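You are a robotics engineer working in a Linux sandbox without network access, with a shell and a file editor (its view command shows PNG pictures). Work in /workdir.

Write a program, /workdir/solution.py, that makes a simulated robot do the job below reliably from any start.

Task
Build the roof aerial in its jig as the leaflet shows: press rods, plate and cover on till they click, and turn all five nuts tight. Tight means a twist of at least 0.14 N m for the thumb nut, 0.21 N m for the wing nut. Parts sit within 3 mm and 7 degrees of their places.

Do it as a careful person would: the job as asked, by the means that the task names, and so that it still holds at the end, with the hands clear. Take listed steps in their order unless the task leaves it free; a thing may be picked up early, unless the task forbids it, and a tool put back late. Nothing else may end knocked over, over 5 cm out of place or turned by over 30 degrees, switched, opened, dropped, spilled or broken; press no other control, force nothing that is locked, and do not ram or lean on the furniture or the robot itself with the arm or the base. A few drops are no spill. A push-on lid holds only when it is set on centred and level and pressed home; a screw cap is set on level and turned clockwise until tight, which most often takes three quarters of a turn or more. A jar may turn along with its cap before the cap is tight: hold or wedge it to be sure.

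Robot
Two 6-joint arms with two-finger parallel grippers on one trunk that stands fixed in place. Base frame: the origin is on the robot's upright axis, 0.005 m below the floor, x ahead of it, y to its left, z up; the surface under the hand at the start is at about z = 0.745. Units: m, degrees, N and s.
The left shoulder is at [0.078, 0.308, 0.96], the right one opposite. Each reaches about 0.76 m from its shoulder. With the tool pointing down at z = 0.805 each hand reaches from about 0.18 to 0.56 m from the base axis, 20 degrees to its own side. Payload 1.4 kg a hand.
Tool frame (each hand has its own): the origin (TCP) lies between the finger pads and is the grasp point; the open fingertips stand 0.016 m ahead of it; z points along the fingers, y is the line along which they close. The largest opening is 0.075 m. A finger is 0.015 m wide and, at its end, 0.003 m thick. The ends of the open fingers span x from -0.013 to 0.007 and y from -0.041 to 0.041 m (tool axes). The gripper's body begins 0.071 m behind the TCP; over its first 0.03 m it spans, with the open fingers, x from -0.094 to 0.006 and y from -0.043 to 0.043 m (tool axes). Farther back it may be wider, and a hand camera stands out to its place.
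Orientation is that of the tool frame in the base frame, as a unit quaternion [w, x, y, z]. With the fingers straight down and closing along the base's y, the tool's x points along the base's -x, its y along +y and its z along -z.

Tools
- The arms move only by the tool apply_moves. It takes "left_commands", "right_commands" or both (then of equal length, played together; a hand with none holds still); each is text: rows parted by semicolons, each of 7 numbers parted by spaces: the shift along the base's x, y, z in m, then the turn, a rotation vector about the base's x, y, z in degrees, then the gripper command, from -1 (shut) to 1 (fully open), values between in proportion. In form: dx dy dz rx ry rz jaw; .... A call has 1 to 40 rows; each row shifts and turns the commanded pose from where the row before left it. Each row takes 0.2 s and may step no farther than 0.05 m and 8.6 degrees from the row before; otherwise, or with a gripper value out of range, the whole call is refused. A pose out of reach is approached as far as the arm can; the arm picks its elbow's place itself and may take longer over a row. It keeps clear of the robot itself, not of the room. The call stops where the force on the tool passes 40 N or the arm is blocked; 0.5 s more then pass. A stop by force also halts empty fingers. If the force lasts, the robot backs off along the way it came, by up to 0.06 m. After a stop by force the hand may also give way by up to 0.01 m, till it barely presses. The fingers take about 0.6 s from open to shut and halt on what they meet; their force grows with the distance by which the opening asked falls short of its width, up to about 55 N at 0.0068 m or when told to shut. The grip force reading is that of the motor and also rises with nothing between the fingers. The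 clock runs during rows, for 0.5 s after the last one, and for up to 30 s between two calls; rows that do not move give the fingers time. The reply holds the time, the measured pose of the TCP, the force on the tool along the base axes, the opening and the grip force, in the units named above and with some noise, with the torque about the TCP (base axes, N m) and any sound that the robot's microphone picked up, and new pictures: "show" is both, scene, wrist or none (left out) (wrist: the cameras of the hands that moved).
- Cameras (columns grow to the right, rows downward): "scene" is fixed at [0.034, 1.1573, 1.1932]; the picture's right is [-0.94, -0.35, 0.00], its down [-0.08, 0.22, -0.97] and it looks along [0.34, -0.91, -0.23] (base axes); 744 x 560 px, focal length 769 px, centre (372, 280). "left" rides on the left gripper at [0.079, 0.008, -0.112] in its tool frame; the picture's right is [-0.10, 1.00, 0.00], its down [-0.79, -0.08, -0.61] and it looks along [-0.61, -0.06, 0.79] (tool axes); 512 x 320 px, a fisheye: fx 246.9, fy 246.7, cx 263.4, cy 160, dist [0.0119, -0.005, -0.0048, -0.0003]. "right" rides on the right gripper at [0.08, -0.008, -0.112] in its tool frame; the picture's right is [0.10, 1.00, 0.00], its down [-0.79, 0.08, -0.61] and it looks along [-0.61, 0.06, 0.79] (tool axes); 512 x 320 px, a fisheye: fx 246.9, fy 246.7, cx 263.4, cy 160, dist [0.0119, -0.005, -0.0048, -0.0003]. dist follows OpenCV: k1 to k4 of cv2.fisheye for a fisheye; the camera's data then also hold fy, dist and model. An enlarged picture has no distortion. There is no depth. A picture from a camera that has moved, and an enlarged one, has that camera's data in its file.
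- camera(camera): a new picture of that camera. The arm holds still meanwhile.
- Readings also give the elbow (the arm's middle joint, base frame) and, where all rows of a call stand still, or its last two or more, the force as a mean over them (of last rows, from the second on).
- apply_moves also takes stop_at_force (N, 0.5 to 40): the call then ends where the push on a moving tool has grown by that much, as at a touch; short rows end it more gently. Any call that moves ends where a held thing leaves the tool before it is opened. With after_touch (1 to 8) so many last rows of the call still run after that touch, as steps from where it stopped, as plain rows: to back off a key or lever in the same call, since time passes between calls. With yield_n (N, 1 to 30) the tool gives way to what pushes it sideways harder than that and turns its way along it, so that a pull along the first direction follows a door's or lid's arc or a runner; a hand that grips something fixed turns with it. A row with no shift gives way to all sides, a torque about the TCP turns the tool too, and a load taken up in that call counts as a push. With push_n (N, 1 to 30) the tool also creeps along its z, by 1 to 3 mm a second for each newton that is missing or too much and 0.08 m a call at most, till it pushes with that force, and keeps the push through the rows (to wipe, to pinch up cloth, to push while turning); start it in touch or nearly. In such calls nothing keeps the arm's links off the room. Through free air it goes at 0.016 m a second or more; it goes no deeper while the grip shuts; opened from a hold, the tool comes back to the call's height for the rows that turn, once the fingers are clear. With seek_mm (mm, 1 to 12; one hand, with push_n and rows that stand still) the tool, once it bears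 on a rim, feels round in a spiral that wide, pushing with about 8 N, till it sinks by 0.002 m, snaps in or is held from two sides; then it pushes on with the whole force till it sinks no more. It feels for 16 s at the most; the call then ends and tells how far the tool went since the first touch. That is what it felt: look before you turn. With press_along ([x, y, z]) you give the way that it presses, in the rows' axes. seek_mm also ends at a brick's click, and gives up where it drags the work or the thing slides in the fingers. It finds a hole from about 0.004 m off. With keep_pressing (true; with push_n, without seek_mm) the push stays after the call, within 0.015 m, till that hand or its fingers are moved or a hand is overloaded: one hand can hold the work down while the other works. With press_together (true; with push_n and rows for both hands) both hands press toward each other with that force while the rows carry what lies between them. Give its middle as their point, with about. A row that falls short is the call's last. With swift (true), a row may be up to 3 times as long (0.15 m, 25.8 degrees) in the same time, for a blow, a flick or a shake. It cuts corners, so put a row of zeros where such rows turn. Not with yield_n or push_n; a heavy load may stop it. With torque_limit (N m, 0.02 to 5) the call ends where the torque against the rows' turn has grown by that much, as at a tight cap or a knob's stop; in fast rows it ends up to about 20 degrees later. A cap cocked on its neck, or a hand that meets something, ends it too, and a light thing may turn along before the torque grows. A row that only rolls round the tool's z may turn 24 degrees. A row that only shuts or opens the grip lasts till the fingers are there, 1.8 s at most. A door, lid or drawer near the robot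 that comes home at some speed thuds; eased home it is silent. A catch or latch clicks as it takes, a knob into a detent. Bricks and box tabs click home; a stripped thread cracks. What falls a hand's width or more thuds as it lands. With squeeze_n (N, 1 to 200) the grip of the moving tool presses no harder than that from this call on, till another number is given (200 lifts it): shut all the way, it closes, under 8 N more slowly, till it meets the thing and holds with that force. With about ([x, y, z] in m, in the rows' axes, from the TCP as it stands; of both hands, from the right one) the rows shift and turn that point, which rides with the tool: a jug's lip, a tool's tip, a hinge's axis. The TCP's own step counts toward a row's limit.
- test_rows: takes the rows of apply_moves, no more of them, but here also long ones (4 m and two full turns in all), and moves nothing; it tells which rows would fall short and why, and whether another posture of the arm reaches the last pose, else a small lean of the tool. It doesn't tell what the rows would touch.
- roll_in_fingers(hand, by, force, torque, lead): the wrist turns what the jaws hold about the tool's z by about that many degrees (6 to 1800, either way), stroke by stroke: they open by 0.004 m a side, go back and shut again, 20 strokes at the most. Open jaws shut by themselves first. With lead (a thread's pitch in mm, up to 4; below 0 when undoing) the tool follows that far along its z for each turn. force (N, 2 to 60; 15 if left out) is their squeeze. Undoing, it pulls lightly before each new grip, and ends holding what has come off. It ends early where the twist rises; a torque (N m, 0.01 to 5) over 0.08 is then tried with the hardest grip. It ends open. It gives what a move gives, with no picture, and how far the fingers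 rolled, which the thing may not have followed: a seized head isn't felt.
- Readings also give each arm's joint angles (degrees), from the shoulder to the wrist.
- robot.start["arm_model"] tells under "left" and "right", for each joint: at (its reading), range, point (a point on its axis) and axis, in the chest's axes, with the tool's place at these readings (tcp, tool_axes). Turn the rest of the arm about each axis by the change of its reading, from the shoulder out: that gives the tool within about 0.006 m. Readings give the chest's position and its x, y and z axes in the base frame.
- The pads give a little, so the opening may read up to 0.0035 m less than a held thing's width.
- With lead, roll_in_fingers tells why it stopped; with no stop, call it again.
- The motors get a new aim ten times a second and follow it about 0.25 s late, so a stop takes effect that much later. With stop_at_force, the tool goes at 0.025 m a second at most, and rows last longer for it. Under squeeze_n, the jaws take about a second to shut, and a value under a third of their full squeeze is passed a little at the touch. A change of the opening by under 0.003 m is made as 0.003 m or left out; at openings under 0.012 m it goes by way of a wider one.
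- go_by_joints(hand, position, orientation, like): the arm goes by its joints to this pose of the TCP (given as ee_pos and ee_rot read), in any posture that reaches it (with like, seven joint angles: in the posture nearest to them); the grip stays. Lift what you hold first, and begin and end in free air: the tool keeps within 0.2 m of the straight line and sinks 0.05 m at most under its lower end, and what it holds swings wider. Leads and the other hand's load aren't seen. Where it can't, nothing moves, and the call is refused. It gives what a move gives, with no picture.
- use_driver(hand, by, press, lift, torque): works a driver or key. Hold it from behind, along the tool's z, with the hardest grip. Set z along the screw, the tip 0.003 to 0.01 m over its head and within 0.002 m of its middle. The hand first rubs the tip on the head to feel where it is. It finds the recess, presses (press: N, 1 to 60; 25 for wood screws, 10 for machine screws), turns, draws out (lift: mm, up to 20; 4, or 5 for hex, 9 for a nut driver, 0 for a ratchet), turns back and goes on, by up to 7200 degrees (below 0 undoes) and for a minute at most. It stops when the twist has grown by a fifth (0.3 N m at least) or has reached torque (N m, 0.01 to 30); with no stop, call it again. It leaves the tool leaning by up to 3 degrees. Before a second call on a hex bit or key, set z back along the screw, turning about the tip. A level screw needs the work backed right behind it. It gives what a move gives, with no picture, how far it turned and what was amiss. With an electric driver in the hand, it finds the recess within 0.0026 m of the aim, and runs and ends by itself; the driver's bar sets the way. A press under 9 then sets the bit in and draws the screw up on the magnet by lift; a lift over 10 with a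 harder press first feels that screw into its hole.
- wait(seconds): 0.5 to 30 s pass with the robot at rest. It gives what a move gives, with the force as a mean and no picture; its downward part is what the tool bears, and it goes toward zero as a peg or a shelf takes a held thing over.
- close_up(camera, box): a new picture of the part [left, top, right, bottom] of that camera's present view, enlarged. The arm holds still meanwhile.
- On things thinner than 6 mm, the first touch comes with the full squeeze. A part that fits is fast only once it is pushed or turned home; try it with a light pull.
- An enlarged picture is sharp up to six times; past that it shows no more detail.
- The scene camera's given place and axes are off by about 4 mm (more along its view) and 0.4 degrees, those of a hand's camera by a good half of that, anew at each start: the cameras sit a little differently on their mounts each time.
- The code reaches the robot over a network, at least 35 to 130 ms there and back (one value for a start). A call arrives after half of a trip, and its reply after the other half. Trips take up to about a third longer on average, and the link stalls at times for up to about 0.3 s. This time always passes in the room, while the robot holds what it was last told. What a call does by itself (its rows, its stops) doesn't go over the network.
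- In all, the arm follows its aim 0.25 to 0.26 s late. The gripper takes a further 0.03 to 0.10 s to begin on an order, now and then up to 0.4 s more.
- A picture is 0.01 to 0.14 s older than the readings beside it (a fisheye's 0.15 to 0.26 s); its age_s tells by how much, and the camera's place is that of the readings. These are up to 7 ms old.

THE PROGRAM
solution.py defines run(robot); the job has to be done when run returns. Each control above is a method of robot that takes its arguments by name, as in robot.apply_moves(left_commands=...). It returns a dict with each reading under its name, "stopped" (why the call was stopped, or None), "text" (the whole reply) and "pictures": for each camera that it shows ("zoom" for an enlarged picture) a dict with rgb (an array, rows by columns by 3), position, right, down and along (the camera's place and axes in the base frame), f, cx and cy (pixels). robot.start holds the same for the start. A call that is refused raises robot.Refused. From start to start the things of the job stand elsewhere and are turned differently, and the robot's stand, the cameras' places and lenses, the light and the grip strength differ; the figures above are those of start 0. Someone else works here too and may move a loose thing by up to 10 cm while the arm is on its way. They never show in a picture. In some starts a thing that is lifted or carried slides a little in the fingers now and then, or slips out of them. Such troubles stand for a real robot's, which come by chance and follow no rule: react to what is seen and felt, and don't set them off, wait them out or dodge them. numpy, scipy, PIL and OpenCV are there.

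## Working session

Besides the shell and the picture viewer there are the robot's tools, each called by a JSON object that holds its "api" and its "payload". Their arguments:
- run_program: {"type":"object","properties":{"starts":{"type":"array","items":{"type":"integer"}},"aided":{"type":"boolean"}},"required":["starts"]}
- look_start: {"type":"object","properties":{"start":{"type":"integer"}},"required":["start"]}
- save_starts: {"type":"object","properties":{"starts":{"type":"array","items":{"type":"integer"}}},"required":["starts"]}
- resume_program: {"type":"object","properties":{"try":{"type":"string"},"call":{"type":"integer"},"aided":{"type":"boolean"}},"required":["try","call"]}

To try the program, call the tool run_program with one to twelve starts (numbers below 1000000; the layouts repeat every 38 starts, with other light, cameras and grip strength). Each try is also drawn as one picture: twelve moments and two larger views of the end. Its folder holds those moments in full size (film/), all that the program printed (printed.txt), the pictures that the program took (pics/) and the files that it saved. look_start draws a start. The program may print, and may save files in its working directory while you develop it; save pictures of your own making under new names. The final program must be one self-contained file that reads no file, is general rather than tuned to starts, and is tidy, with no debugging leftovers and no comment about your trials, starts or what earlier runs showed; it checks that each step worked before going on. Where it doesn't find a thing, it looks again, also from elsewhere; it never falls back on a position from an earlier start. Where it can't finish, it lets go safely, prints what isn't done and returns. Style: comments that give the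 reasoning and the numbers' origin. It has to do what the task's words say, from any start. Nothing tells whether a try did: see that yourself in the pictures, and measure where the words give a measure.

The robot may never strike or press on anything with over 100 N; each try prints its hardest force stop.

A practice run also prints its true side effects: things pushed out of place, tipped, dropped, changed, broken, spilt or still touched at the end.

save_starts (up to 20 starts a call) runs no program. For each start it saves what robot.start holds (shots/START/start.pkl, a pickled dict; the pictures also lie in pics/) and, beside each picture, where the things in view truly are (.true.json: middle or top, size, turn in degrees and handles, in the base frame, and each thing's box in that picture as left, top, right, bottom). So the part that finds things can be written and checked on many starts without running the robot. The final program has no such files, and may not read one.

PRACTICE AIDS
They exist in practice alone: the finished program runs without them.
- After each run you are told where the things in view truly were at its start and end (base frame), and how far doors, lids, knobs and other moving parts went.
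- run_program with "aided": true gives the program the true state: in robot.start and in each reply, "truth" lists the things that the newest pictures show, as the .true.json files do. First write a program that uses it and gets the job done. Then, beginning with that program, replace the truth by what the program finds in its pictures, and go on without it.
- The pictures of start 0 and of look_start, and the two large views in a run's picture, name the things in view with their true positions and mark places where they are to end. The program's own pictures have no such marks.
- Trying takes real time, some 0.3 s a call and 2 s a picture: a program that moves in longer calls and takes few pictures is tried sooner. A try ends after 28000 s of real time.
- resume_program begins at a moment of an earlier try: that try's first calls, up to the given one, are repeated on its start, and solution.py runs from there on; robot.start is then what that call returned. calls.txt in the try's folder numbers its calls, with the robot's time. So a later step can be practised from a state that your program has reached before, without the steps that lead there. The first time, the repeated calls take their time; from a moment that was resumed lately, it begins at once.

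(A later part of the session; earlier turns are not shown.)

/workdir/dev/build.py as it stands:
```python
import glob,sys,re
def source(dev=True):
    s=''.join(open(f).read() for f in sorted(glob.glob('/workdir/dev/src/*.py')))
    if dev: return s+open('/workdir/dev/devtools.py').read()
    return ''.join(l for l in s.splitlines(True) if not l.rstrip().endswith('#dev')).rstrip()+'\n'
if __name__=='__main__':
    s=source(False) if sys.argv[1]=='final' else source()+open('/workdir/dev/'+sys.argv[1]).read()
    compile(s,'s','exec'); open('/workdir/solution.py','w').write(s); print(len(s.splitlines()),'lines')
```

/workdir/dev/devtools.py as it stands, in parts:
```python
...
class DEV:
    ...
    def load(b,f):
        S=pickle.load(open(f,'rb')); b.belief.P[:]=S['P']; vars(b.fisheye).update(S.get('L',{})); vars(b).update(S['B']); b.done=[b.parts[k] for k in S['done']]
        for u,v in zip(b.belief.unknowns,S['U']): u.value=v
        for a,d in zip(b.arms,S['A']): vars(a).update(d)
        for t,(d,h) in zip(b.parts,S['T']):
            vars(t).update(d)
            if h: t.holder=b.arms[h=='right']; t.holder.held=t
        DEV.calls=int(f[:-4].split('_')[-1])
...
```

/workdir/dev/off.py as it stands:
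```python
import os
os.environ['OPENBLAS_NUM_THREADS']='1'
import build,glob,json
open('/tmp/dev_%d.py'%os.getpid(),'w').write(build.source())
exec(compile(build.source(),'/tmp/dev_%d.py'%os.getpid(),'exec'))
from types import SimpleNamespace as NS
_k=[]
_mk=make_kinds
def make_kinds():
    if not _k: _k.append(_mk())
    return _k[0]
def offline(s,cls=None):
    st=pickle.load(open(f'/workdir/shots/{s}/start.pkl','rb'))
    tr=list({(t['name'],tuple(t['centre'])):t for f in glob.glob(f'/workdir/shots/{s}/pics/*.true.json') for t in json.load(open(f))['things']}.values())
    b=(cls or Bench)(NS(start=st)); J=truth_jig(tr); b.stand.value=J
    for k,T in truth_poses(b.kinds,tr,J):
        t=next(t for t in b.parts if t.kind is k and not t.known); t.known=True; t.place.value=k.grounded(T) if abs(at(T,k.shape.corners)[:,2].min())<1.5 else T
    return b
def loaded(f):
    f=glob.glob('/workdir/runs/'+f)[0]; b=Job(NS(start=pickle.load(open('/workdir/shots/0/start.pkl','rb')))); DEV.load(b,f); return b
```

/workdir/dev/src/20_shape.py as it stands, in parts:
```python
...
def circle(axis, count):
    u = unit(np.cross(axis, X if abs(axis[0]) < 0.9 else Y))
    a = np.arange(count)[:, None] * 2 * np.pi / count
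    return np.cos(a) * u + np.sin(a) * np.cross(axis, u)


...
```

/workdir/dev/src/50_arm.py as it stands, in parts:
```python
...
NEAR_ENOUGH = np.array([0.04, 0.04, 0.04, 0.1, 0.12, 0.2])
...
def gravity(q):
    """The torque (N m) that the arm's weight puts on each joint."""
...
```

{"api": "run_program", "payload": {"starts": [1,14], "aided": true}}

```text
start 1: the program ran to its end; ended at 2201 s after 1628 calls; force stops 0; side effects: none; picture: runs/039_start1/film.png
truly, at the start (base frame, m): dipole loop middle [0.501, -0.403, 0.765], turned -85.0 degrees; balun board middle [0.581, 0.189, 0.766], turned 5.0 degrees; reflector grid middle [0.509, -0.481, 0.807], turned 95.0 degrees; nylon washer middle [0.404, -0.224, 0.761], turned -85.0 degrees; mast saddle middle [0.569, -0.269, 0.756], turned -85.0 degrees; mast strap middle [0.631, -0.263, 0.767], turned -85.0 degrees; short director rod middle [0.345, 0.344, 0.762], turned -85.0 degrees; short director rod middle [0.573, 0.428, 0.757], turned -76.0 degrees; medium director rod middle [0.352, 0.268, 0.762], turned -85.0 degrees; medium director rod middle [0.518, 0.322, 0.762], turned -85.0 degrees; medium director rod middle [0.341, 0.382, 0.762], turned -85.0 degrees; long director rod middle [0.348, 0.306, 0.762], turned -85.0 degrees; long director rod middle [0.514, 0.36, 0.762], turned -85.0 degrees; terminal plate middle [0.316, 0.176, 0.766], turned -17.0 degrees; thumb nut middle [0.604, 0.046, 0.757], turned -145.0 degrees; thumb nut middle [0.406, -0.088, 0.757], turned 161.0 degrees
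truly, at the end (base frame, m): dipole loop middle [0.471, -0.089, 0.804], turned -85.0 degrees; balun board middle [0.469, -0.068, 0.81], turned -84.0 degrees; reflector grid middle [0.48, -0.183, 0.839], turned -84.0 degrees; nylon washer middle [0.482, -0.204, 0.801], turned -160.0 degrees; mast saddle middle [0.49, -0.29, 0.802], turned 95.0 degrees; mast strap middle [0.49, -0.29, 0.817], turned -85.0 degrees; short director rod middle [0.443, 0.215, 0.796], turned -85.0 degrees; short director rod middle [0.447, 0.178, 0.796], turned 95.0 degrees; medium director rod middle [0.454, 0.102, 0.796], turned -85.0 degrees; medium director rod middle [0.457, 0.064, 0.796], turned -85.0 degrees; medium director rod middle [0.45, 0.14, 0.796], turned -85.0 degrees; long director rod middle [0.464, -0.012, 0.796], turned -85.0 degrees; long director rod middle [0.461, 0.026, 0.796], turned -85.0 degrees; terminal plate middle [0.469, -0.067, 0.8], turned -84.0 degrees; thumb nut middle [0.49, -0.065, 0.814], turned -5.0 degrees; terminal cover middle [0.469, -0.067, 0.815], turned 95.0 degrees
At the plate: it doesn't go on.
At the thumb nut: the fingers missed the nut.

start 14: the program ran to its end; ended at 2136 s after 1608 calls; force stops 0; side effects: none; picture: runs/039_start14/film.png
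truly, at the start (base frame, m): dipole loop middle [0.391, -0.261, 0.777], turned -88.0 degrees; balun board middle [0.505, 0.325, 0.778], turned 2.0 degrees; reflector grid middle [0.394, -0.34, 0.819], turned 92.0 degrees; nylon washer middle [0.304, -0.077, 0.773], turned -88.0 degrees; mast saddle middle [0.466, -0.131, 0.768], turned -88.0 degrees; mast strap middle [0.528, -0.129, 0.78], turned -88.0 degrees; short director rod middle [0.552, 0.384, 0.769], turned -173.0 degrees; short director rod middle [0.452, 0.424, 0.774], turned -88.0 degrees; medium director rod middle [0.282, 0.418, 0.774], turned -88.0 degrees; medium director rod middle [0.45, 0.462, 0.774], turned -88.0 degrees; medium director rod middle [0.278, 0.531, 0.774], turned -88.0 degrees; long director rod middle [0.28, 0.455, 0.774], turned -88.0 degrees; long director rod middle [0.513, 0.585, 0.762], turned 92.0 degrees; terminal plate middle [0.228, 0.305, 0.778], turned 130.0 degrees; thumb nut middle [0.508, 0.24, 0.769], turned -88.0 degrees; thumb nut middle [0.408, 0.101, 0.769], turned -5.0 degrees
truly, at the end (base frame, m): dipole loop middle [0.38, 0.053, 0.816], turned -88.0 degrees; balun board middle [0.379, 0.075, 0.822], turned -88.0 degrees; reflector grid middle [0.383, -0.042, 0.851], turned -88.0 degrees; nylon washer middle [0.384, -0.063, 0.813], turned -163.0 degrees; mast saddle middle [0.386, -0.149, 0.814], turned -88.0 degrees; mast strap middle [0.387, -0.149, 0.83], turned 92.0 degrees; short director rod middle [0.371, 0.321, 0.808], turned 92.0 degrees; short director rod middle [0.369, 0.359, 0.808], turned -88.0 degrees; medium director rod middle [0.375, 0.207, 0.808], turned -88.0 degrees; medium director rod middle [0.373, 0.245, 0.808], turned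 -88.0 degrees; medium director rod middle [0.372, 0.283, 0.808], turned -88.0 degrees; long director rod middle [0.376, 0.169, 0.808], turned -88.0 degrees; long director rod middle [0.377, 0.131, 0.808], turned 92.0 degrees; terminal plate middle [0.379, 0.075, 0.812], turned 92.0 degrees; thumb nut middle [0.358, 0.074, 0.826], turned 12.0 degrees; thumb nut middle [0.4, 0.075, 0.826], turned 130.0 degrees
At the long rod: it has moved.
At the wing nut: it doesn't come to lie handily.
```

```bash
cd /workdir/dev; for r in 039_start1 039_start14; do echo == $r; grep "DONE\|MISHAP\|!!\|FINISHED\|Traceback\|Error\|tight\|pressed" ../runs/$r/out.txt | sed 's/  */ /g' | cut -c1-150; done
```

```text
== 039_start1
[104 129s w189] !! apply_moves ['heard: snap']
[104 129s w189] pressed 13 ['snap'] [-0.9 0.8 -3.9] [1.8, 0.2, 11.6]
[108 134s w197] DONE short rod [0.9 1.5 0.4]
[186 239s w340] !! apply_moves ['heard: snap']
[186 239s w340] pressed 19 ['snap'] [-1.2 0.2 -5.1] [0.4, 0.8, 14.4]
[190 243s w349] DONE short rod [0.8 1.7 0.2]
[223 279s w407] !! apply_moves ['heard: snap']
[223 279s w407] pressed 25 ['snap'] [-1.7 0.9 -7.4] [0.5, -0.4, 19.8]
[227 284s w415] DONE medium rod [0.6 1.6 0.3]
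[260 320s w470] !! apply_moves ['heard: snap']
[260 320s w470] pressed 22 ['snap'] [-0.4 0.6 -6.4] [-0.8, 0.4, 18.7]
[264 324s w476] DONE medium rod [0.5 1.4 0.2]
[306 371s w544] !! apply_moves ['heard: snap']
[306 371s w544] pressed 28 ['snap'] [-1.1 -0.3 -9. ] [-0.7, -0.3, 22.7]
[310 375s w552] DONE medium rod [0.5 1.1 0.9]
[392 484s w708] !! apply_moves ['heard: snap']
[392 484s w708] pressed 19 ['snap'] [-4. -1.8 -6.1] [0.5, 3.5, 15.2]
[396 488s w715] DONE long rod [0.4 0.8 0.5]
[447 565s w810] !! apply_moves ['heard: snap']
[447 565s w810] pressed 19 ['snap'] [-0.9 -0.1 -6. ] [2.0, -0.8, 17.0]
[451 569s w816] DONE long rod [0.3 0.6 0.3]
[566 704s w1012] MISHAP it doesn't go on
[614 757s w1085] !! apply_moves ['heard: snap']
[614 757s w1085] pressed 25 ['snap'] [-1.4 -3.7 -4.2] [-0.2, 1.0, 23.5]
[618 762s w1093] DONE plate [0.5 0.5 0.8]
[637 788s w1127] DONE dipole [0.5 0.8 0.4]
[662 821s w1172] DONE balun [0.8 0. 0.3]
[757 966s w1596] MISHAP the fingers missed the nut
[763 974s w1625] !! apply_moves ['stopped in row 9 (right hand): the torque grew by the amount asked; the commanded pose is now the measured one']
[772 981s w1652] tight [ 0. 0. 0.1 -0.1 0.1 -178.9]
[772 981s w1652] DONE thumb nut [0. 0.1 0.1]
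[904 1177s w2014] !! apply_moves ['stopped in row 7 (right hand): the torque grew by the amount asked; the commanded pose is now the measured one']
[908 1180s w2023] tight [ 0.1 -0.2 0.6 -0.1 -0.4 12.4]
[908 1180s w2023] DONE thumb nut [0.2 0.6 0.4]
[953 1230s w2096] !! apply_moves ['heard: snap']
[953 1230s w2096] pressed 25 ['snap'] [-5.3 -3.3 -4.8] [-0.6, 0.3, 20.4]
[957 1235s w2103] DONE cover [0.7 1.2 0.5]
[979 1264s w2147] DONE reflector [0.5 1.7 0.6]
[1003 1296s w2190] DONE washer [0.4 0.2 0.8]
[1314 1742s w2947] !! apply_moves ['stopped in row 5 (right hand): the torque grew by the amount asked; the commanded pose is now the measured one']
[1321 1747s w2966] tight [ 0.1 -0.8 -0.5 -0.3 -0.8 168.8]
[1321 1747s w2966] DONE wing nut [0.8 0.5 0.5]
[1348 1785s w3027] DONE saddle [0.9 0.7 0.2]
[1369 1811s w3062] DONE strap [1. 1. 0.6]
[1494 2005s w3534] !! apply_moves ['stopped in row 9 (right hand): the torque grew by the amount asked; the commanded pose is now the measured one']
[1500 2010s w3553] tight [ -0.1 -0.7 0.7 0.7 -0. -28.4]
[1500 2010s w3553] DONE wing nut [0.9 0.7 0.7]
[1621 2194s w3944] !! apply_moves ['stopped in row 9 (right hand): the torque grew by the amount asked; the commanded pose is now the measured one']
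[1626 2198s w3957] tight [ 0.1 -0.9 1.8 -0.4 -0.4 136.2]
[1626 2198s w3957] DONE wing nut [0.9 1.8 0.5]
[1628 2201s w3959] FINISHED
== 039_start14
[143 154s w243] !! apply_moves ['heard: snap']
[143 154s w243] pressed 25 ['snap'] [-0.6 1.2 -3.5] [-0.8, -0.9, 20.2]
[147 158s w251] DONE short rod [0.7 0.9 0.9]
[192 212s w327] !! apply_moves ['heard: snap']
[192 212s w327] pressed 19 ['snap'] [-2.2 0.2 -3.3] [0.9, 0.5, 15.4]
[196 217s w335] DONE short rod [0.5 0.9 0.3]
[221 245s w378] !! apply_moves ['heard: snap']
[221 245s w378] pressed 16 ['snap'] [-0.8 0.5 -2.7] [0.8, -0.8, 12.4]
[225 249s w386] DONE medium rod [0.6 1. 0.3]
[264 292s w453] !! apply_moves ['heard: snap']
[264 292s w453] pressed 19 ['snap'] [ 0.2 0.4 -3. ] [1.4, -0.9, 18.3]
[268 297s w461] DONE medium rod [0.7 1.3 0.2]
[335 380s w574] !! apply_moves ['heard: snap']
[335 380s w574] pressed 25 ['snap'] [-0.3 0.8 -2.6] [-0.5, 0.7, 20.3]
[339 384s w581] DONE medium rod [0.6 1.2 0.1]
[389 453s w673] !! apply_moves ['heard: snap']
[389 453s w673] pressed 16 ['snap'] [-0.1 0.3 -2.4] [-0.9, 0.3, 13.2]
[393 458s w680] DONE long rod [0.5 0.9 0.2]
[414 505s w740] MISHAP it has moved
[466 565s w828] !! apply_moves ['heard: snap']
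[466 565s w828] pressed 25 ['snap'] [-0.6 -0.5 -3.3] [-1.3, 1.6, 23.1]
[470 570s w835] DONE long rod [0.4 0.6 0.1]
[519 642s w928] !! apply_moves ['heard: snap']
[519 642s w928] pressed 25 ['snap'] [-0.6 0.7 -2.5] [-1.4, 0.4, 19.9]
[523 646s w935] DONE plate [0.4 0.2 0.3]
[549 682s w984] DONE dipole [0.4 0.8 0.5]
[571 711s w1017] DONE balun [0.6 0.7 0.6]
[656 854s w1457] !! apply_moves ['stopped in row 6 (left hand): the torque grew by the amount asked; the commanded pose is now the measured one']
[661 858s w1469] tight [ 0.1 -0.1 0.3 -0.1 0.2 121.1]
[661 858s w1469] DONE thumb nut [0.1 0.3 0.2]
[718 946s w1645] !! apply_moves ['stopped in row 9 (left hand): the torque grew by the amount asked; the commanded pose is now the measured one']
[769 1019s w1841] !! apply_moves ['stopped in row 3 (left hand): the torque grew by the amount asked; the commanded pose is now the measured one']
[774 1023s w1857] tight [ 0. -0.2 0.4 0.1 0.2 88.6]
[774 1023s w1857] DONE thumb nut [0.2 0.4 0.2]
[809 1061s w1922] !! apply_moves ['heard: snap']
[809 1061s w1922] pressed 22 ['snap'] [-0.4 0.5 -2.4] [1.9, -0.1, 19.4]
[813 1066s w1929] DONE cover [0.5 1.1 0.7]
[849 1112s w1997] DONE reflector [1.2 0.5 0.6]
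[879 1150s w2056] DONE washer [0.3 0.9 0.4]
[1163 1535s w2828] !! apply_moves ['stopped in row 5 (right hand): the torque grew by the amount asked; the commanded pose is now the measured one']
[1173 1547s w2845] !! apply_moves ['stopped in row 2 (right hand): the torque grew by the amount asked; the commanded pose is now the measured one']
[1178 1551s w2859] tight [ -0. -0.3 -0.2 -0.5 0.6 -174.7]
[1178 1551s w2859] DONE wing nut [0.4 0.2 0.5]
[1203 1580s w2897] DONE saddle [1.3 0.3 0.4]
[1227 1611s w2942] DONE strap [1. 0.4 0.5]
[1394 1849s w3384] !! apply_moves ['stopped in row 4 (right hand): the torque grew by the amount asked; the commanded pose is now the measured one']
[1399 1854s w3397] tight [ -0.1 -0.5 0.4 0. 0.4 -55.6]
[1399 1854s w3397] DONE wing nut [0.6 0.4 0.4]
[1506 1981s w3596] MISHAP it doesn't come to lie handily
[1600 2128s w3922] !! apply_moves ['stopped in row 9 (right hand): the torque grew by the amount asked; the commanded pose is now the measured one']
[1606 2133s w3940] tight [ 0.1 -0.4 0.2 -0. 0.1 -0.8]
[1606 2133s w3940] DONE wing nut [0.5 0.2 0.1]
[1608 2136s w3943] FINISHED
```

View /workdir/runs/039_start1/film.png

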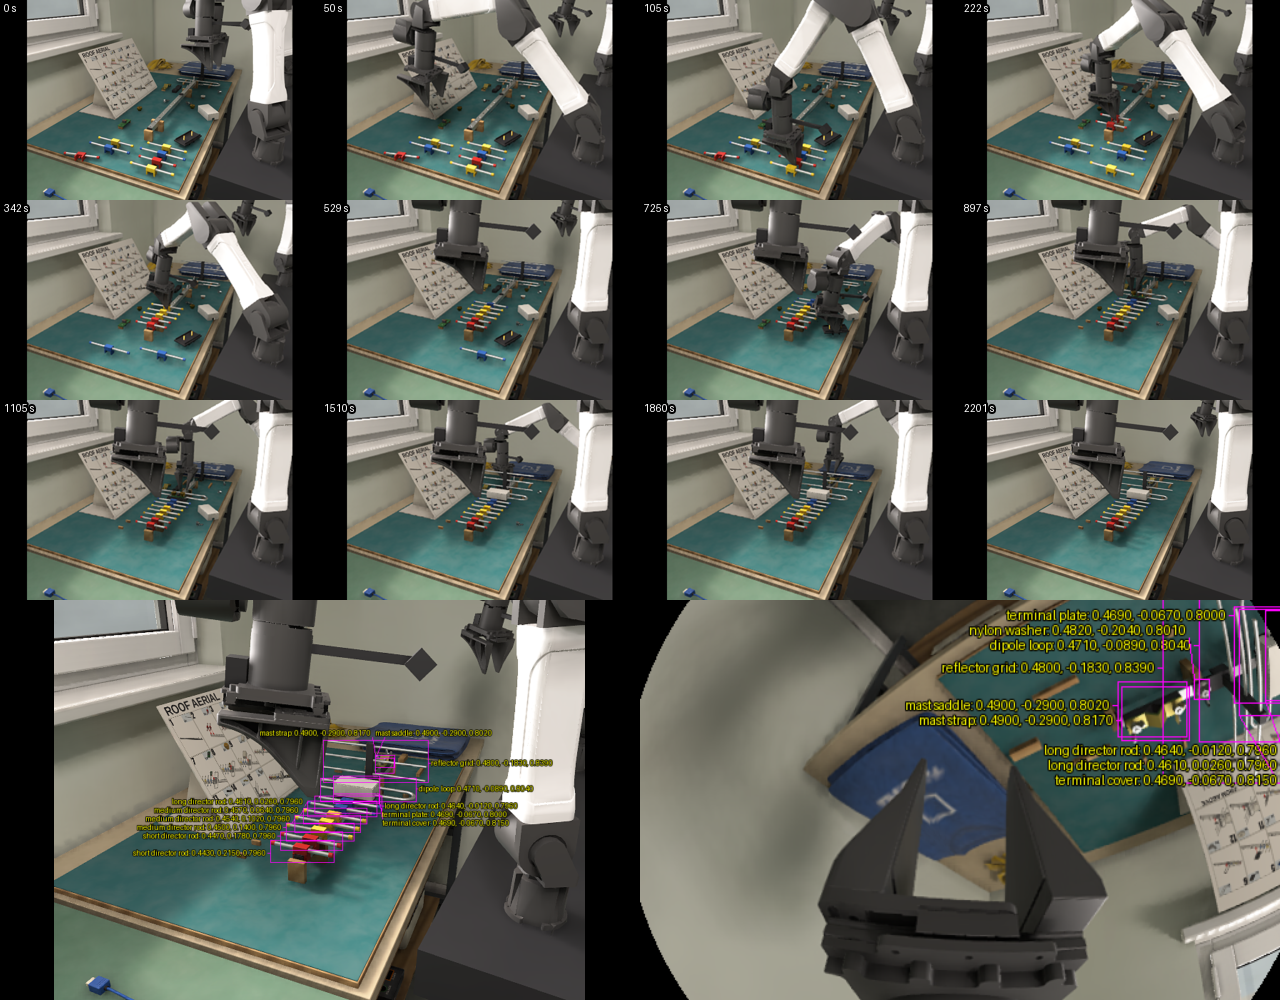

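```bash
cd /workdir/dev; cat > w.sh <<'E'
#!/bin/bash
# w.sh RUN FROM TO [exclude]: log between calls
awk -v a=$2 -v b=$3 '{n=substr($1,2)+0} /^\[/ && n>=a && n<=b' /workdir/runs/$1/out.txt | grep -v "${4:-zzzz}" | sed 's/ M \[[^]]*\]//; s/  */ /g; s/ [0-9]*s w[0-9]*\]/]/' | cut -c1-190
E
chmod +x w.sh; ./w.sh 039_start1 470 612 "swing\|blob\|  fit" | head -70; ./w.sh 039_start1 476 505 | grep fit
```

```text
[471] settle 4 [-1.6 0.4 -1.6]
[472] sink 7 [-0. 1. 6.9 0.2 -0.1 0. ] F [0.1, 0.7, 0.6] gap 49.1
[473] sink 1 [ 0.1 0.7 4.4 0. -0.1 -0. ] F [-0.6, -0.3, 0.7] gap 49.1
[476] seen [-0.6 -0.3 12.5 -0.2 0.3 -0. ] F [0.5, 0.6, -1.1] gap 49.1
[481] settle 4 [-1.3 -0.5 -2.7]
[482] sink 7 [-0.7 -0.6 11.3 -0.1 0. -0.2] F [0.2, 1.1, 5.0] gap 49.1
[485] seen [ 0. 0.4 15.4 -0.1 0.2 -0.1] F [-2.1, -0.8, -0.3] gap 49.1
[485] settle 0 [0. 0.4 0.9]
[486] sink 7 [-1.2 -0.2 11.6 -0.1 0.2 -0.1] F [0.5, 0.5, 2.7] gap 49.1
[489] seen [-0.5 -0. 14.4 -0.1 0.2 -0.1] F [0.4, 0.7, -1.2] gap 49.1
[490] settle 1 [0. 0.4 0.2]
[491] sink 7 [ 0.3 -0.2 8. -0.1 -0. 0.1] F [1.0, 0.9, 0.5] gap 49.1
[492] sink 1 [ 0.5 -0.1 4.5 -0.1 -0. 0.1] F [-0.5, 0.2, 1.0] gap 49.1
[495] seen [-1.4 -0.4 11.8 -0.2 0.5 -0.1] F [-0.3, -0.9, 0.1] gap 49.1
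[500] settle 4 [-0.5 -0.3 -0.6]
[501] sink 7 [-1. -0.1 11.7 -0.1 -0.2 -0.1] F [0.8, 1.6, 3.8] gap 49.1
[504] seen [-1.9 0. 14.5 0. 0.3 0.1] F [0.3, 0.7, -0.4] gap 49.1
[509] settle 4 [-0.6 0.9 -0. ]
[510] sink 7 [ 0.1 -0.4 9. 0.1 -0.3 -0.1] F [2.2, 0.6, 0.0] gap 49.1
[511] sink 1 [ 0.3 -0.3 4.3 0.1 -0.3 -0.1] F [0.0, 0.2, 1.8] gap 49.1
[514] seen [-0.5 -0.8 15.2 -0.1 0.1 -0. ] F [-0.6, -1.1, -0.8] gap 49.1
[519] settle 4 [ 1.1 -0.7 2. ]
[520] sink 7 [ 0.4 -0.5 7.8 -0.2 0.1 0. ] F [1.1, 0.1, -0.6] gap 49.1
[521] sink 1 [ 0.2 -0.6 4.4 -0.2 -0.1 0. ] F [1.9, 0.1, 0.3] gap 49.1
[524] seen [-1.4 -0.6 12.6 -0.3 0.4 0. ] F [2.5, 2.0, -1.1] gap 49.1
[529] settle 4 [-0.7 -0.4 -2.6]
[530] sink 7 [-3.3 -1.2 11.1 -0.3 0.4 0.1] F [-2.1, -2.9, 4.4] gap 49.1
[533] seen [-1.7 -0.4 14.8 -0.1 0.3 0.1] F [0.0, 0.1, -0.4] gap 49.1
[538] settle 4 [0.8 1. 2.4]
[539] sink 7 [ 0.3 -0.6 8.5 -0.1 0.2 -0.2] F [2.4, 1.5, -0.9] gap 49.1
[540] sink 1 [ 0.9 -0.5 4.6 0. 0. -0.2] F [0.4, 0.3, -0.3] gap 49.1
[543] seen [ 0. -0.4 14.4 -0. 0.2 -0.2] F [0.9, 0.8, -0.7] gap 49.1
[548] settle 4 [ 0.5 -1.2 0.1]
[549] sink 7 [ 0.5 0.4 9. 0. -0.2 0.1] F [0.6, -0.4, 0.0] gap 49.1
[550] sink 1 [ 0.7 0.8 5.3 0.1 -0.2 0.1] F [0.2, -0.9, 0.9] gap 49.1
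[553] seen [-0.8 -1. 14. -0.1 0.2 0.1] F [-1.1, -0.8, -0.7] gap 49.1
[553] settle 0 [-0.1 0.2 -0.5]
[554] sink 7 [ 0.7 -0.8 9. 0. -0.3 0.1] F [0.5, 0.7, -0.1] gap 49.1
[555] sink 1 [ 1. -0.7 4.8 0. -0.4 0.1] F [-0.2, -0.4, -0.3] gap 49.1
[558] seen [ 2. 0.1 17.1 -0. -0. 0.1] F [0.6, -1.1, -1.7] gap 49.1
[563] settle 4 [-2.4 -1.2 -1.3]
[564] sink 7 [ 0.7 -0.1 8.2 0. -0. 0.1] F [0.3, -0.2, 0.6] gap 49.1
[565] sink 1 [ 1. 0.1 4.4 -0.1 0.1 0.1] F [0.6, 0.4, 1.3] gap 49.1
[566] MISHAP it doesn't go on
[572] settle 1 [0.1 0.9 1.5]
[575] plan plate 1.45 right final [-134.8 183.2 -0. ] -> [ 0. -4.1 36. ] up 0 0 w 50.0 tip [-0. -0.7 13.1] lean 10 10
[581] settle 3 [-0.5 -1. 0.4]
[583] settle 1 [0.1 0.6 0.4]
[584] gap 48.8 50.0 56.0
[584] lift (array([0., 0., 3.]), array([ 0., 0., 41.])) -0.57
[590] seen [ 0.1 0.6 18.1 -0.2 -0.1 0.2] F [0.4, 1.0, 0.0] gap 48.8
[595] settle 4 [0.7 1.2 0.3]
[596] sink 7 [ 0.2 0.2 6.9 0.1 -0.2 0. ] F [1.6, 0.2, -0.2] gap 48.8
[597] sink 1 [-0.2 -0.4 1.1 -0.1 -0.1 0. ] F [-0.2, -0.4, 0.9] gap 48.8
[598] lift (array([0., 0., 3.]), array([ 0., 0., 41.])) -0.67
[600] end [ 0.2 -0.3 0.3 -0.4 -0.1 0.1]
[606] settle 2 [1.2 0.7 1.1]
[476] fit 199 r jig sc 0.79 len 91 d [-0.2 0.3 -0.1] [-0. -0. 0.] sur 0.88
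[476] fit 200 r long rod sc 0.77 len 136 d [-0.2 0.2 -0. ] [0. 0. 0.] sur 0.82
[476] fit 201 r plate held sc 0.79 len 391 d [ 0.1 0. -0. ] [-0.2 -0.1 0. ] sur 0.69
[485] fit 202 r jig sc 0.78 len 91 d [-0.6 -0.6 -0.3] [-0. -0. 0.] sur 2.19
[485] fit 203 r long rod sc 0.77 len 141 d [-0.2 -0.1 -0.3] [-0. 0.1 0. ] sur 1.36
[485] fit 204 r plate held sc 0.8 len 391 d [ 0.1 0. -0. ] [-0.2 -0.1 0. ] sur 0.57
[489] fit 205 r jig sc 0.78 len 90 d [0. 0.2 0.1] [-0. -0. -0.] sur 0.62
[489] fit 206 r long rod sc 0.77 len 139 d [-0. 0.1 0. ] [0. 0.1 0. ] sur 0.45
[489] fit 207 r plate held sc 0.79 len 391 d [ 0. 0. -0.] [-0.1 -0.1 0. ] sur 0.53
[495] fit 208 r jig sc 0.78 len 87 d [ 0.1 -0.1 0.2] [-0. -0. 0.] sur 0.69
[495] fit 209 r long rod sc 0.77 len 138 d [ 0.1 -0.1 -0.1] [-0. 0. 0.] sur 0.44
[495] fit 210 r plate held sc 0.79 len 391 d [ 0.1 0. -0. ] [-0.1 -0.1 0. ] sur 0.51
[504] fit 211 r jig sc 0.78 len 90 d [0.1 0.1 0.3] [ 0. -0. -0.] sur 0.74
[504] fit 212 r long rod sc 0.77 len 133 d [0.1 0.1 0.1] [0. 0. 0.] sur 0.52
[504] fit 213 r plate held sc 0.79 len 391 d [ 0.1 0. -0. ] [-0.1 -0.1 0.1] sur 0.57
```

```bash
cd /workdir/dev; ./w.sh 039_start1 745 772 "swing\|blob\|settle" ; echo; ./w.sh 039_start14 1399 1530 "swing\|blob\|  fit\|settle\|lift"
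```

```text
[746] fit 322 r jig sc 0.64 len 63 d [0.8 0.5 0.2] [ 0.1 -0. 0.2] sur 1.85
[746] fit 323 r plate sc 0.79 len 394 d [ 0.5 -0. 0.8] [-0.1 -0.2 0.2] sur 1.39
[746] fit 324 r balun sc 0.73 len 189 d [ 0.1 -0. 0. ] [0.2 0.1 0.1] sur 0.97
[746] fit 325 r thumb nut sc 0.73 len 151 d [-0. -0.1 0.4] [ 0. 0.1 -0.1] sur 0.77
[746] nut [ 0.2 -0.3 1.9 0.2 0. -106.4]
[747] down [ 0.1 -0.5 -1. ] [-2.4, -1.5, -1.4]
[749] twist 220.0 219.85 [-0.8 -0.4 -0.3] [-1.6, -0.8, 0.7] Mz 0.04 20.3
[751] stroke right -320 220 22.4 10.0
[753] fit 326 r jig sc 0.68 len 66 d [1.3 0.8 0.4] [ 0.1 -0. 0.2] sur 2.24
[753] fit 327 r plate sc 0.78 len 401 d [0. 0.2 0.6] [-0.1 -0.2 -0.1] sur 1.84
[753] fit 328 r balun sc 0.69 len 192 d [-0.2 -0.2 0. ] [ 0.2 -0. 0.5] sur 2.05
[753] fit 329 r thumb nut sc 0.74 len 151 d [ 0.1 -0.2 0.3] [ 0.1 0.1 -0.2] sur 0.61
[753] nut [ 0.3 -0.3 1.5 0.1 -0.1 33.5]
[754] down [2.2 1.7 5.2] [-3.6, -1.6, 0.2]
[757] MISHAP the fingers missed the nut
[757] stroke right -320 220 22.4 10.0
[759] fit 330 r jig sc 0.73 len 61 d [-1.2 -1.3 0.8] [-0.1 0. -0.1] sur 2.35
[759] fit 331 r plate sc 0.78 len 387 d [-0.4 0.2 -0.8] [-0.5 -0.1 -0.5] sur 2.51
[759] fit 332 r balun sc 0.74 len 195 d [-0.1 -0.2 -0. ] [ 0.1 -0. 0.2] sur 1.27
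[759] fit 333 r thumb nut sc 0.72 len 151 d [ 0.6 -0.7 0.4] [0.1 0.1 0.1] sur 1.11
[759] nut [ 0.1 -0.1 1. 0.1 0.1 33.6]
[761] down [-0.9 0.3 1.5] [-3.3, -1.6, -0.6]
[763] !! apply_moves ['stopped in row 9 (right hand): the torque grew by the amount asked; the commanded pose is now the measured one']
[763] twist 220.0 178.96 [ 2.2 -1.8 -0.5] [-1.1, -1.7, 1.2] Mz -0.17 20.3
[764] twist 8 5.68 [-0.1 0.5 0.3] [3.6, 3.8, 1.9] Mz 0.23 20.3
[765] twist 8 5.83 [ 0.1 0.8 -0.2] [4.2, 1.9, 3.1] Mz 0.2 20.3
[766] twist 8 6.17 [-0.4 0.5 -0.3] [1.8, 0.7, 1.2] Mz 0.14 19.9
[767] twist 8 5.57 [-0.1 0.3 -0. ] [2.0, 1.7, 1.2] Mz 0.26 19.9
[768] twist 8 5.63 [-0.6 0.4 0.2] [3.3, 0.2, 0.4] Mz 0.33 19.9
[769] twist 8 5.15 [ 0.2 -0.3 -0.5] [2.5, 1.1, 1.9] Mz 0.41 19.9
[772] fit 334 r jig sc 0.63 len 55 d [-0.5 -0.4 0.5] [-0. 0. -0.] sur 0.85
[772] fit 335 r plate sc 0.79 len 258 d [-0.1 -1.4 -0.6] [-0.4 0.5 -0. ] sur 2.47
[772] fit 336 r balun sc 0.76 len 211 d [0.2 0.1 0.4] [-0.5 0.3 0.1] sur 1.9
[772] fit 337 r thumb nut sc 0.76 len 152 d [-0.1 0.8 0.3] [ 0.1 -0. 0.4] sur 1.26
[772] tight [ 0. 0. 0.1 -0.1 0.1 -178.9]
[772] DONE thumb nut [0. 0.1 0.1]
[772] STEP 11 thumb nut
[772] plan thumb nut 2.29 left final [143. 95.5 -0. ] -> [-21. -4.1 65. ] up 0 0 w 22.34 tip [ 0.7 -1.3 8.9] lean 30 30

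[1399] tight [ -0.1 -0.5 0.4 0. 0.4 -55.6]
[1399] DONE wing nut [0.6 0.4 0.4]
[1399] STEP 19 wing nut
[1399] plan wing nut 5.7 right via [ 142.7 -402.2 10.4] -> [ 65. -407.5 6.7] up 118 88 w 32.6 tip [ 0. -1.9 14.7] lean 8 22
[1405] gap 31.6 32.6 60.4
[1416] plan wing nut 5.65 right via [ 65.1 -402.9 10.3] -> [ 65. -407.5 6.7] up 118 88 w 32.6 tip [ 0. -1.9 14.7] lean 8 22
[1422] gap 31.6 32.6 60.1
[1433] plan wing nut 5.65 right via [ 64.7 -402.2 10.3] -> [ 65. -398.5 6.7] up 118 88 w 32.6 tip [ 0. -1.9 14.7] lean 8 22
[1440] gap 31.6 32.6 59.7
[1451] plan wing nut 5.62 right via [ 66.8 -405.1 10.4] -> [ 65. -398.5 6.7] up 118 88 w 32.6 tip [ 0. -1.9 14.7] lean 8 22
[1458] gap 31.6 32.6 59.9
[1469] plan wing nut 5.63 right via [ 66.5 -404.1 10.4] -> [ 65. -398.5 6.7] up 118 88 w 32.6 tip [ 0. -1.9 14.7] lean 8 22
[1477] gap 31.6 32.6 60.0
[1488] plan wing nut 3.66 right via [ 64.8 -399.6 6.7] -> [ 65. -408. 2.3] up 88 20 w 32.6 tip [ 0. -3.5 12. ] lean 28 40
[1496] gap 31.6 32.6 60.1
[1506] MISHAP it doesn't come to lie handily
[1506] plan wing nut 1.03 right final [ 64.8 -408.4 -0. ] -> [ 0. -262.1 71. ] up 0 0 w 32.6 tip [ 0. 0. 10.] lean 0 0
[1511] gap 31.6 32.6 60.4
[1517] seen [-1.3 1.3 18.1 0.2 -0.3 0.1] F [0.8, 0.7, 1.0] gap 31.6
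[1520] sink 6 [ 1.8 0.3 12.6 0.1 -0.3 0. ] F [-1.0, -0.4, 5.2] gap 31.6
[1523] seen [-1.5 0.7 14. 0.1 0.3 0.2] F [0.0, -0.6, -0.9] gap 31.6
[1529] sink 6 [-0.5 -0. 7.7 0. 0.1 0.1] F [0.4, -0.2, 4.1] gap 31.6
```

```bash
cd /workdir/dev; cat > t30.py <<'E'
from off import *
np.set_printoptions(precision=2)
for r in sys.argv[1:]:
    log,_=pickle.load(open(f'/workdir/runs/{r}/log.pkl','rb'))
    for side in('left','right'):
        L=[l for l in log if l['side']==side and not l['touch'] and not l['swift']]
        if len(L)<20: continue
        E=np.array([l['goal']-l['q']+l['trim'] for l in L]); D=np.array([l['goal']-l['first'] for l in L]); G=np.array([gravity(l['goal']) for l in L])
        print(r,side,len(L))
        for j in range(6):
            out=[]
            for lo,hi in((NEAR_ENOUGH[j],0.3),(0.3,1),(1,99)):
                m=(abs(D[:,j])>lo)&(abs(D[:,j])<=hi)
                if m.sum()>8:
                    A=np.c_[np.ones(m.sum()),np.sign(D[m,j])]; c=np.linalg.lstsq(A,E[m,j],rcond=None)[0]
                    out.append('n%3d off %5.2f band %5.2f sd %.2f'%(m.sum(),*c,np.std(E[m,j]-A@c)))
                else: out.append(' '*33)
            print('  ',j,' | '.join(out),' g %.1f'%abs(G[:,j]).mean())
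E
python t30.py 039_start1 039_start14 038_start10 038_start3
```

```text
039_start1 left 180
   0 n105 off -0.13 band  0.10 sd 0.22 | n 24 off -0.38 band  0.25 sd 0.38 |                                    g 0.0
   1 n 71 off -0.10 band  0.13 sd 0.10 | n 38 off -0.22 band  0.45 sd 0.32 | n 58 off -0.13 band  0.24 sd 0.35  g 10.2
   2 n 55 off -0.07 band  0.02 sd 0.26 | n 47 off -0.12 band  0.16 sd 0.36 | n 67 off  0.05 band  0.23 sd 0.81  g 4.9
   3 n 41 off -0.11 band  0.04 sd 0.20 | n 36 off -0.02 band  0.29 sd 0.40 | n 74 off  0.04 band  0.32 sd 0.52  g 0.4
   4 n 46 off  0.22 band  0.27 sd 0.26 | n 28 off  0.25 band  0.44 sd 0.18 |                                    g 0.0
   5 n 10 off -0.03 band  0.05 sd 0.09 | n 46 off  0.33 band  0.58 sd 0.35 | n 14 off  1.52 band -0.04 sd 0.25  g 0.0
039_start1 right 263
   0 n178 off -0.03 band  0.10 sd 0.07 | n 21 off  0.02 band  0.19 sd 0.07 |                                    g 0.0
   1 n 96 off -0.11 band  0.13 sd 0.15 | n 75 off -0.19 band  0.33 sd 0.23 | n 78 off -0.12 band  0.17 sd 0.23  g 10.2
   2 n106 off -0.18 band  0.07 sd 0.22 | n 53 off -0.20 band  0.17 sd 0.29 | n 83 off -0.09 band  0.12 sd 0.32  g 4.7
   3 n 63 off -0.01 band  0.06 sd 0.19 | n 50 off  0.15 band  0.26 sd 0.25 | n 95 off -0.02 band  0.26 sd 0.27  g 0.2
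   4 n 75 off  0.03 band  0.09 sd 0.11 | n 17 off  0.06 band  0.21 sd 0.11 |                                    g 0.0
   5 n 32 off  0.03 band  0.11 sd 0.12 | n 32 off  0.01 band  0.16 sd 0.15 |                                    g 0.0
039_start14 left 196
   0 n139 off  0.00 band  0.08 sd 0.10 | n 13 off  0.22 band  0.17 sd 0.31 |                                    g 0.0
   1 n 54 off -0.02 band  0.09 sd 0.13 | n 37 off -0.11 band  0.27 sd 0.32 | n 95 off -0.09 band  0.17 sd 0.23  g 9.1
   2 n 55 off -0.17 band -0.01 sd 0.20 | n 34 off -0.20 band  0.15 sd 0.41 | n 96 off -0.07 band  0.17 sd 0.37  g 4.5
   3 n 34 off  0.10 band  0.01 sd 0.16 | n 34 off  0.12 band  0.40 sd 0.29 | n109 off  0.01 band  0.22 sd 0.28  g 0.1
   4 n 47 off  0.08 band  0.09 sd 0.12 | n 15 off -0.02 band  0.21 sd 0.14 |                                    g 0.0
   5 n 25 off  0.08 band  0.12 sd 0.12 | n 25 off -0.02 band  0.16 sd 0.25 |                                    g 0.0
039_start14 right 253
   0 n167 off  0.17 band  0.11 sd 0.19 | n 28 off  0.16 band  0.23 sd 0.21 | n  9 off  0.02 band  0.07 sd 0.13  g 0.0
   1 n119 off -0.32 band  0.17 sd 0.21 | n 35 off -0.27 band  0.39 sd 0.36 | n 72 off -0.22 band  0.18 sd 0.26  g 9.1
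   2 n 94 off  0.16 band  0.22 sd 0.30 | n 73 off  0.21 band  0.29 sd 0.38 | n 71 off  0.09 band  0.15 sd 0.49  g 4.5
   3 n 65 off -0.21 band  0.17 sd 0.28 | n 63 off -0.19 band  0.22 sd 0.27 | n 83 off -0.09 band  0.24 sd 0.29  g 0.1
   4 n 70 off  0.12 band  0.13 sd 0.13 | n 30 off  0.11 band  0.33 sd 0.12 |                                    g 0.1
   5 n 26 off -0.01 band  0.11 sd 0.14 | n 31 off -0.05 band  0.13 sd 0.18 | n 11 off -0.03 band  0.13 sd 0.16  g 0.0
038_start10 left 24
   0 n 14 off  0.03 band  0.11 sd 0.02 |                                   |                                    g 0.0
   1                                   |                                   | n  9 off -0.28 band  0.40 sd 0.34  g 10.9
   2                                   | n 10 off  0.21 band  0.21 sd 0.58 | n 10 off  0.24 band  0.16 sd 0.53  g 4.6
   3                                   |                                   | n 11 off -0.02 band  0.30 sd 0.45  g 0.3
   4                                   | n 12 off  0.32 band  0.27 sd 0.22 |                                    g 0.1
   5                                   | n 10 off  0.38 band  0.38 sd 0.21 |                                    g 0.0
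038_start10 right 73
   0 n 36 off -0.07 band  0.06 sd 0.09 | n  9 off  0.15 band  0.30 sd 0.12 |                                    g 0.0
   1 n 24 off  0.04 band  0.25 sd 0.21 | n  9 off -0.09 band  0.26 sd 0.25 | n 36 off  0.27 band  0.59 sd 1.63  g 9.0
   2 n 22 off -0.03 band  0.11 sd 0.14 | n 16 off -0.06 band  0.24 sd 0.20 | n 30 off  0.25 band  0.38 sd 1.03  g 4.3
   3 n 13 off -0.15 band -0.07 sd 0.17 | n 11 off -0.15 band  0.22 sd 0.16 | n 40 off -0.55 band  0.71 sd 2.45  g 0.1
   4 n 18 off  0.05 band  0.14 sd 0.08 | n 15 off  0.18 band  0.30 sd 0.20 |                                    g 0.0
   5                                   | n 11 off  0.03 band  0.09 sd 0.39 |                                    g 0.0
038_start3 right 41
   0 n 29 off  0.05 band  0.08 sd 0.06 |                                   |                                    g 0.0
   1 n 10 off -0.11 band  0.12 sd 0.13 |                                   | n 20 off -0.22 band  0.17 sd 0.25  g 8.5
   2 n 14 off  0.10 band  0.06 sd 0.09 |                                   | n 19 off  0.09 band  0.19 sd 0.34  g 4.4
   3                                   |                                   | n 24 off -0.16 band  0.31 sd 0.30  g 0.1
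   4 n 15 off  0.06 band  0.13 sd 0.11 |                                   |                                    g 0.1
   5                                   |                                   |                                    g 0.0
```

```bash
cd /workdir/dev; cat > t31.py <<'E'
from off import *
rows=[]
for r in sys.argv[1:]:
    log,_=pickle.load(open(f'/workdir/runs/{r}/log.pkl','rb'))
    for side in('left','right'):
        im=np.full((6*130,480,3),255,np.uint8); n=log[-1]['call']
        for j in range(6):
            y0=65+130*j; cv2.line(im,(0,y0),(480,y0),(180,180,180)); cv2.line(im,(0,y0+65),(480,y0+65),(0,0,0))
            for l in log:
                if l['side']==side and not l['touch'] and not l['swift']:
                    e=(l['goal']-l['q']+l['trim'])[j]; d=(l['goal']-l['first'])[j]; x=int(l['call']/n*478)
                    c=(0,0,255) if d>0.3 else (255,0,0) if d<-0.3 else (0,170,0)
                    cv2.circle(im,(x,int(y0-np.clip(e,-1.6,1.6)*40)),1,c,-1); im[int(y0-l['trim'][j]*40),x]=0
        cv2.putText(im,r+side,(3,12),0,0.4,(0,0,0)); im[:,-1]=0; rows.append(im)
cv2.imwrite('m.png',np.hstack(rows))
E
python t31.py 039_start1 039_start14; cat r9.py; grep -n go_by ../runs/039_start1/calls.txt
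```

```text
def run(robot):
    DEV.out=open('out.txt','w')
    import traceback
    b=Job(Spy(robot)); R=np.random.default_rng(1); D=[]
    try:
      for a in b.arms: a.swing(a.aside)
      a=b.arms[1]
      q=np.array([0,30,62,65,-10,0.]); a.swing(q)
      for s in (1,-1):
        for k in range(25):
            q=q+0.5*s*np.array([1,-1,1,-1,1,1]); a.send([q]); D.append(('slide',s,q,a.motors))
        for k in range(6):
            a.send([None]); D.append(('null',s,q,a.motors))
      for _ in range(16):
            while True:
                T=shift(R.uniform(-150,60),R.uniform(-100,300)*a.sign,170)@turn(Y*(180-R.uniform(0,20)))@turn(Z*R.uniform(-90,90))
                if np.isfinite(b.reach_cost(a,T)) and a.angles(T)[2]>60: break
            q0=a.angles(T); a.swing(q0)
            for k in range(20):
                v=k%4; m=a.motors; want=R.uniform(-0.45,0.45,6); way=np.sign(want); band=DEAD_BAND+0.065*abs(gravity(m))
                led,rest=m+want+band*way,m+want
                a.send([[led,rest],[led],[led,led,rest],[led,led,led,rest]][v]); D.append((v,m,want,a.motors))
      a.swing(a.aside)
    except Exception: DEV.say(traceback.format_exc())
    pickle.dump(D,open('D.pkl','wb'))
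773:773 982.3 s go_by_joints
909:909 1181.3 s go_by_joints
1322:1322 1749.9 s go_by_joints
1501:1501 2011.7 s go_by_joints
1627:1627 2198.7 s go_by_joints
```

View /workdir/dev/m.png

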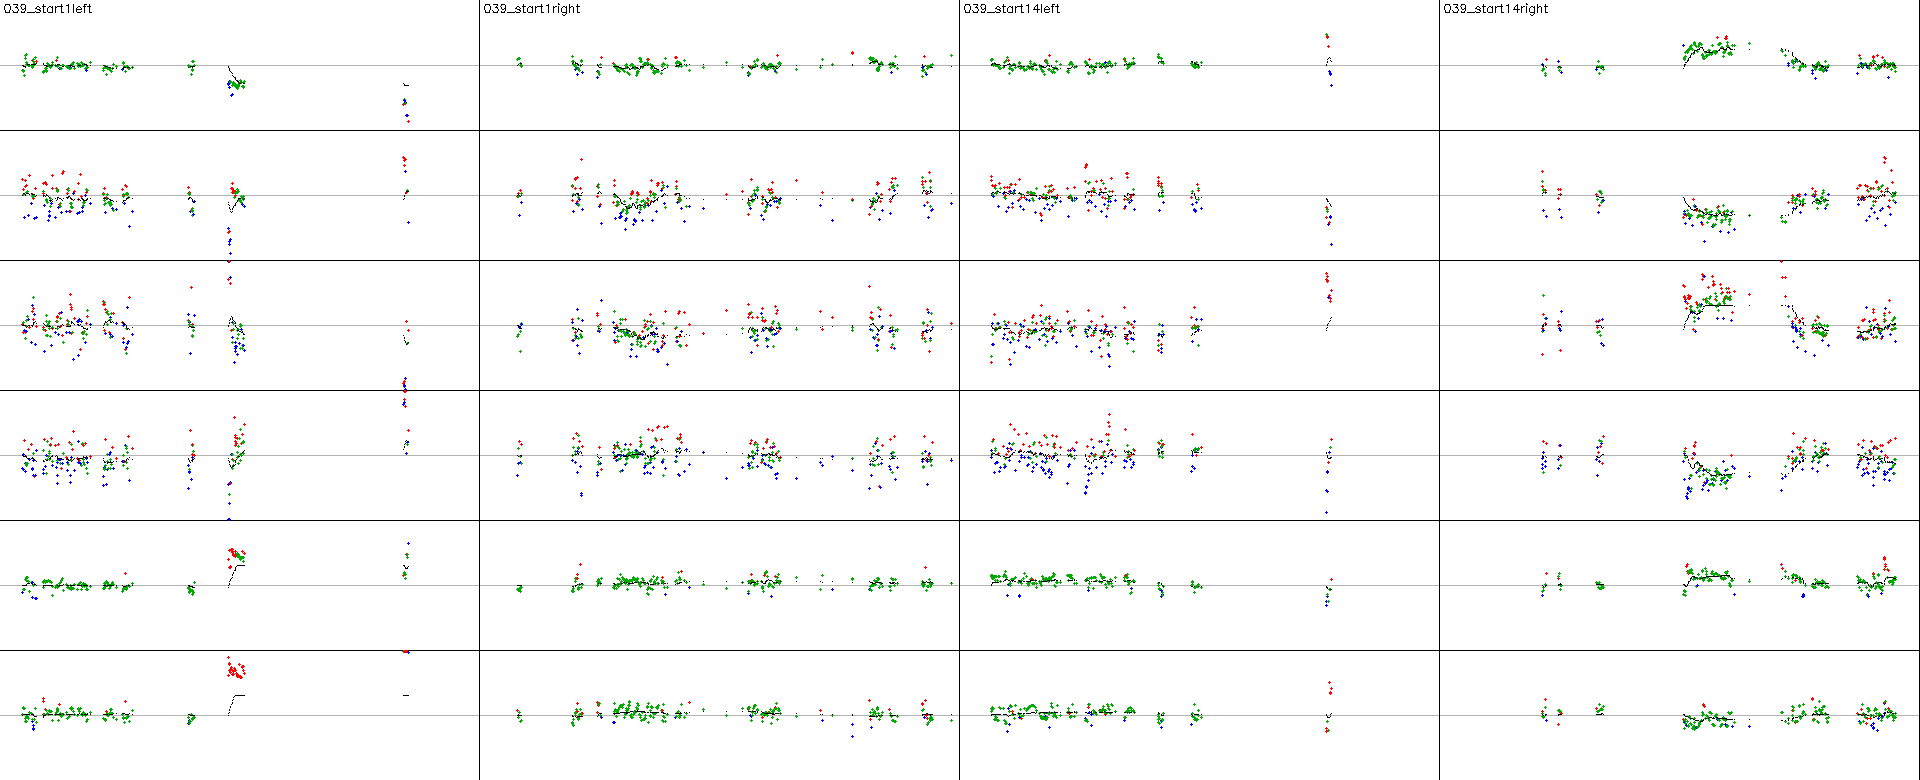

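```bash
cd /workdir/dev; ls ../runs/*/D.pkl; cat > t32.py <<'E'
from off import *
np.set_printoptions(precision=2)
for f in sorted(glob.glob('/workdir/runs/03[5-7]*/D.pkl')):
    D=pickle.load(open(f,'rb')); print(f)
    for v in range(4):
        R=[d for d in D if d[0]==v and len(d)==4]
        if not R: continue
        W=np.array([d[2] for d in R]); M=np.array([d[3]-d[1] for d in R]); E=(W-M)
        print('  ',v,'short',(E*np.sign(W)).mean(0),'sd',(E*np.sign(W)).std(0))
for r in('039_start1','039_start14'):
    log,_=pickle.load(open(f'/workdir/runs/{r}/log.pkl','rb'))
    for name,t in(('n2',lambda l:l['n']==2),('n3',lambda l:l['n']==3),('n4+',lambda l:l['n']>3)):
        L=[l for l in log if not l['touch'] and not l['swift'] and l['call']<650 and t(l)]
        E=np.array([l['goal']-l['q'] for l in L]); W=np.array([l['goal']-l['first'] for l in L]); m=abs(W)>0.2
        S=np.where(m,E*np.sign(W),np.nan)
        print(r,name,m.sum(0),'short',np.nanmean(S,0),'sd',np.nanstd(S,0))
E
python t32.py 2>/dev/null
```

```text
../runs/037_start1/D.pkl
../runs/037_start5/D.pkl
/workdir/runs/037_start1/D.pkl
   0 short [0.09 0.15 0.04 0.06 0.09 0.  ] sd [0.11 0.14 0.22 0.18 0.14 0.14]
   1 short [-0.02 -0.04 -0.13 -0.03 -0.06 -0.12] sd [0.12 0.17 0.25 0.2  0.12 0.18]
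   2 short [ 0.06  0.03 -0.09  0.04  0.05 -0.05] sd [0.13 0.2  0.3  0.18 0.13 0.15]
   3 short [ 0.07  0.03 -0.11 -0.01  0.03 -0.07] sd [0.13 0.17 0.27 0.19 0.13 0.16]
/workdir/runs/037_start5/D.pkl
   0 short [0.08 0.14 0.08 0.02 0.11 0.  ] sd [0.11 0.13 0.2  0.15 0.14 0.14]
   1 short [-0.04 -0.04 -0.1  -0.05 -0.01 -0.1 ] sd [0.1  0.16 0.23 0.2  0.14 0.14]
   2 short [ 0.02  0.04 -0.05 -0.    0.07 -0.07] sd [0.1  0.18 0.25 0.15 0.14 0.12]
   3 short [ 0.04  0.03 -0.07 -0.04  0.05 -0.06] sd [0.11 0.18 0.26 0.16 0.11 0.14]
039_start1 n2 [13 86 89 77  5 23] short [ 0.18  0.28  0.15  0.14 -0.05  0.1 ] sd [0.06 0.18 0.25 0.26 0.06 0.15]
039_start1 n3 [ 6 15 17 17  5  7] short [0.16 0.23 0.1  0.22 0.25 0.18] sd [0.07 0.3  0.38 0.23 0.09 0.08]
039_start1 n4+ [26 76 74 76 14 27] short [0.13 0.22 0.07 0.26 0.2  0.17] sd [0.09 0.22 0.33 0.28 0.15 0.13]
039_start14 n2 [ 0 26 31 52  4  4] short [ nan 0.18 0.15 0.23 0.12 0.16] sd [ nan 0.26 0.28 0.28 0.07 0.06]
039_start14 n3 [ 4 24 24 24  4  8] short [0.15 0.1  0.08 0.13 0.22 0.16] sd [0.06 0.22 0.22 0.25 0.13 0.17]
039_start14 n4+ [18 82 80 82 17 35] short [0.1  0.18 0.05 0.24 0.18 0.09] sd [0.11 0.23 0.31 0.24 0.12 0.15]
```

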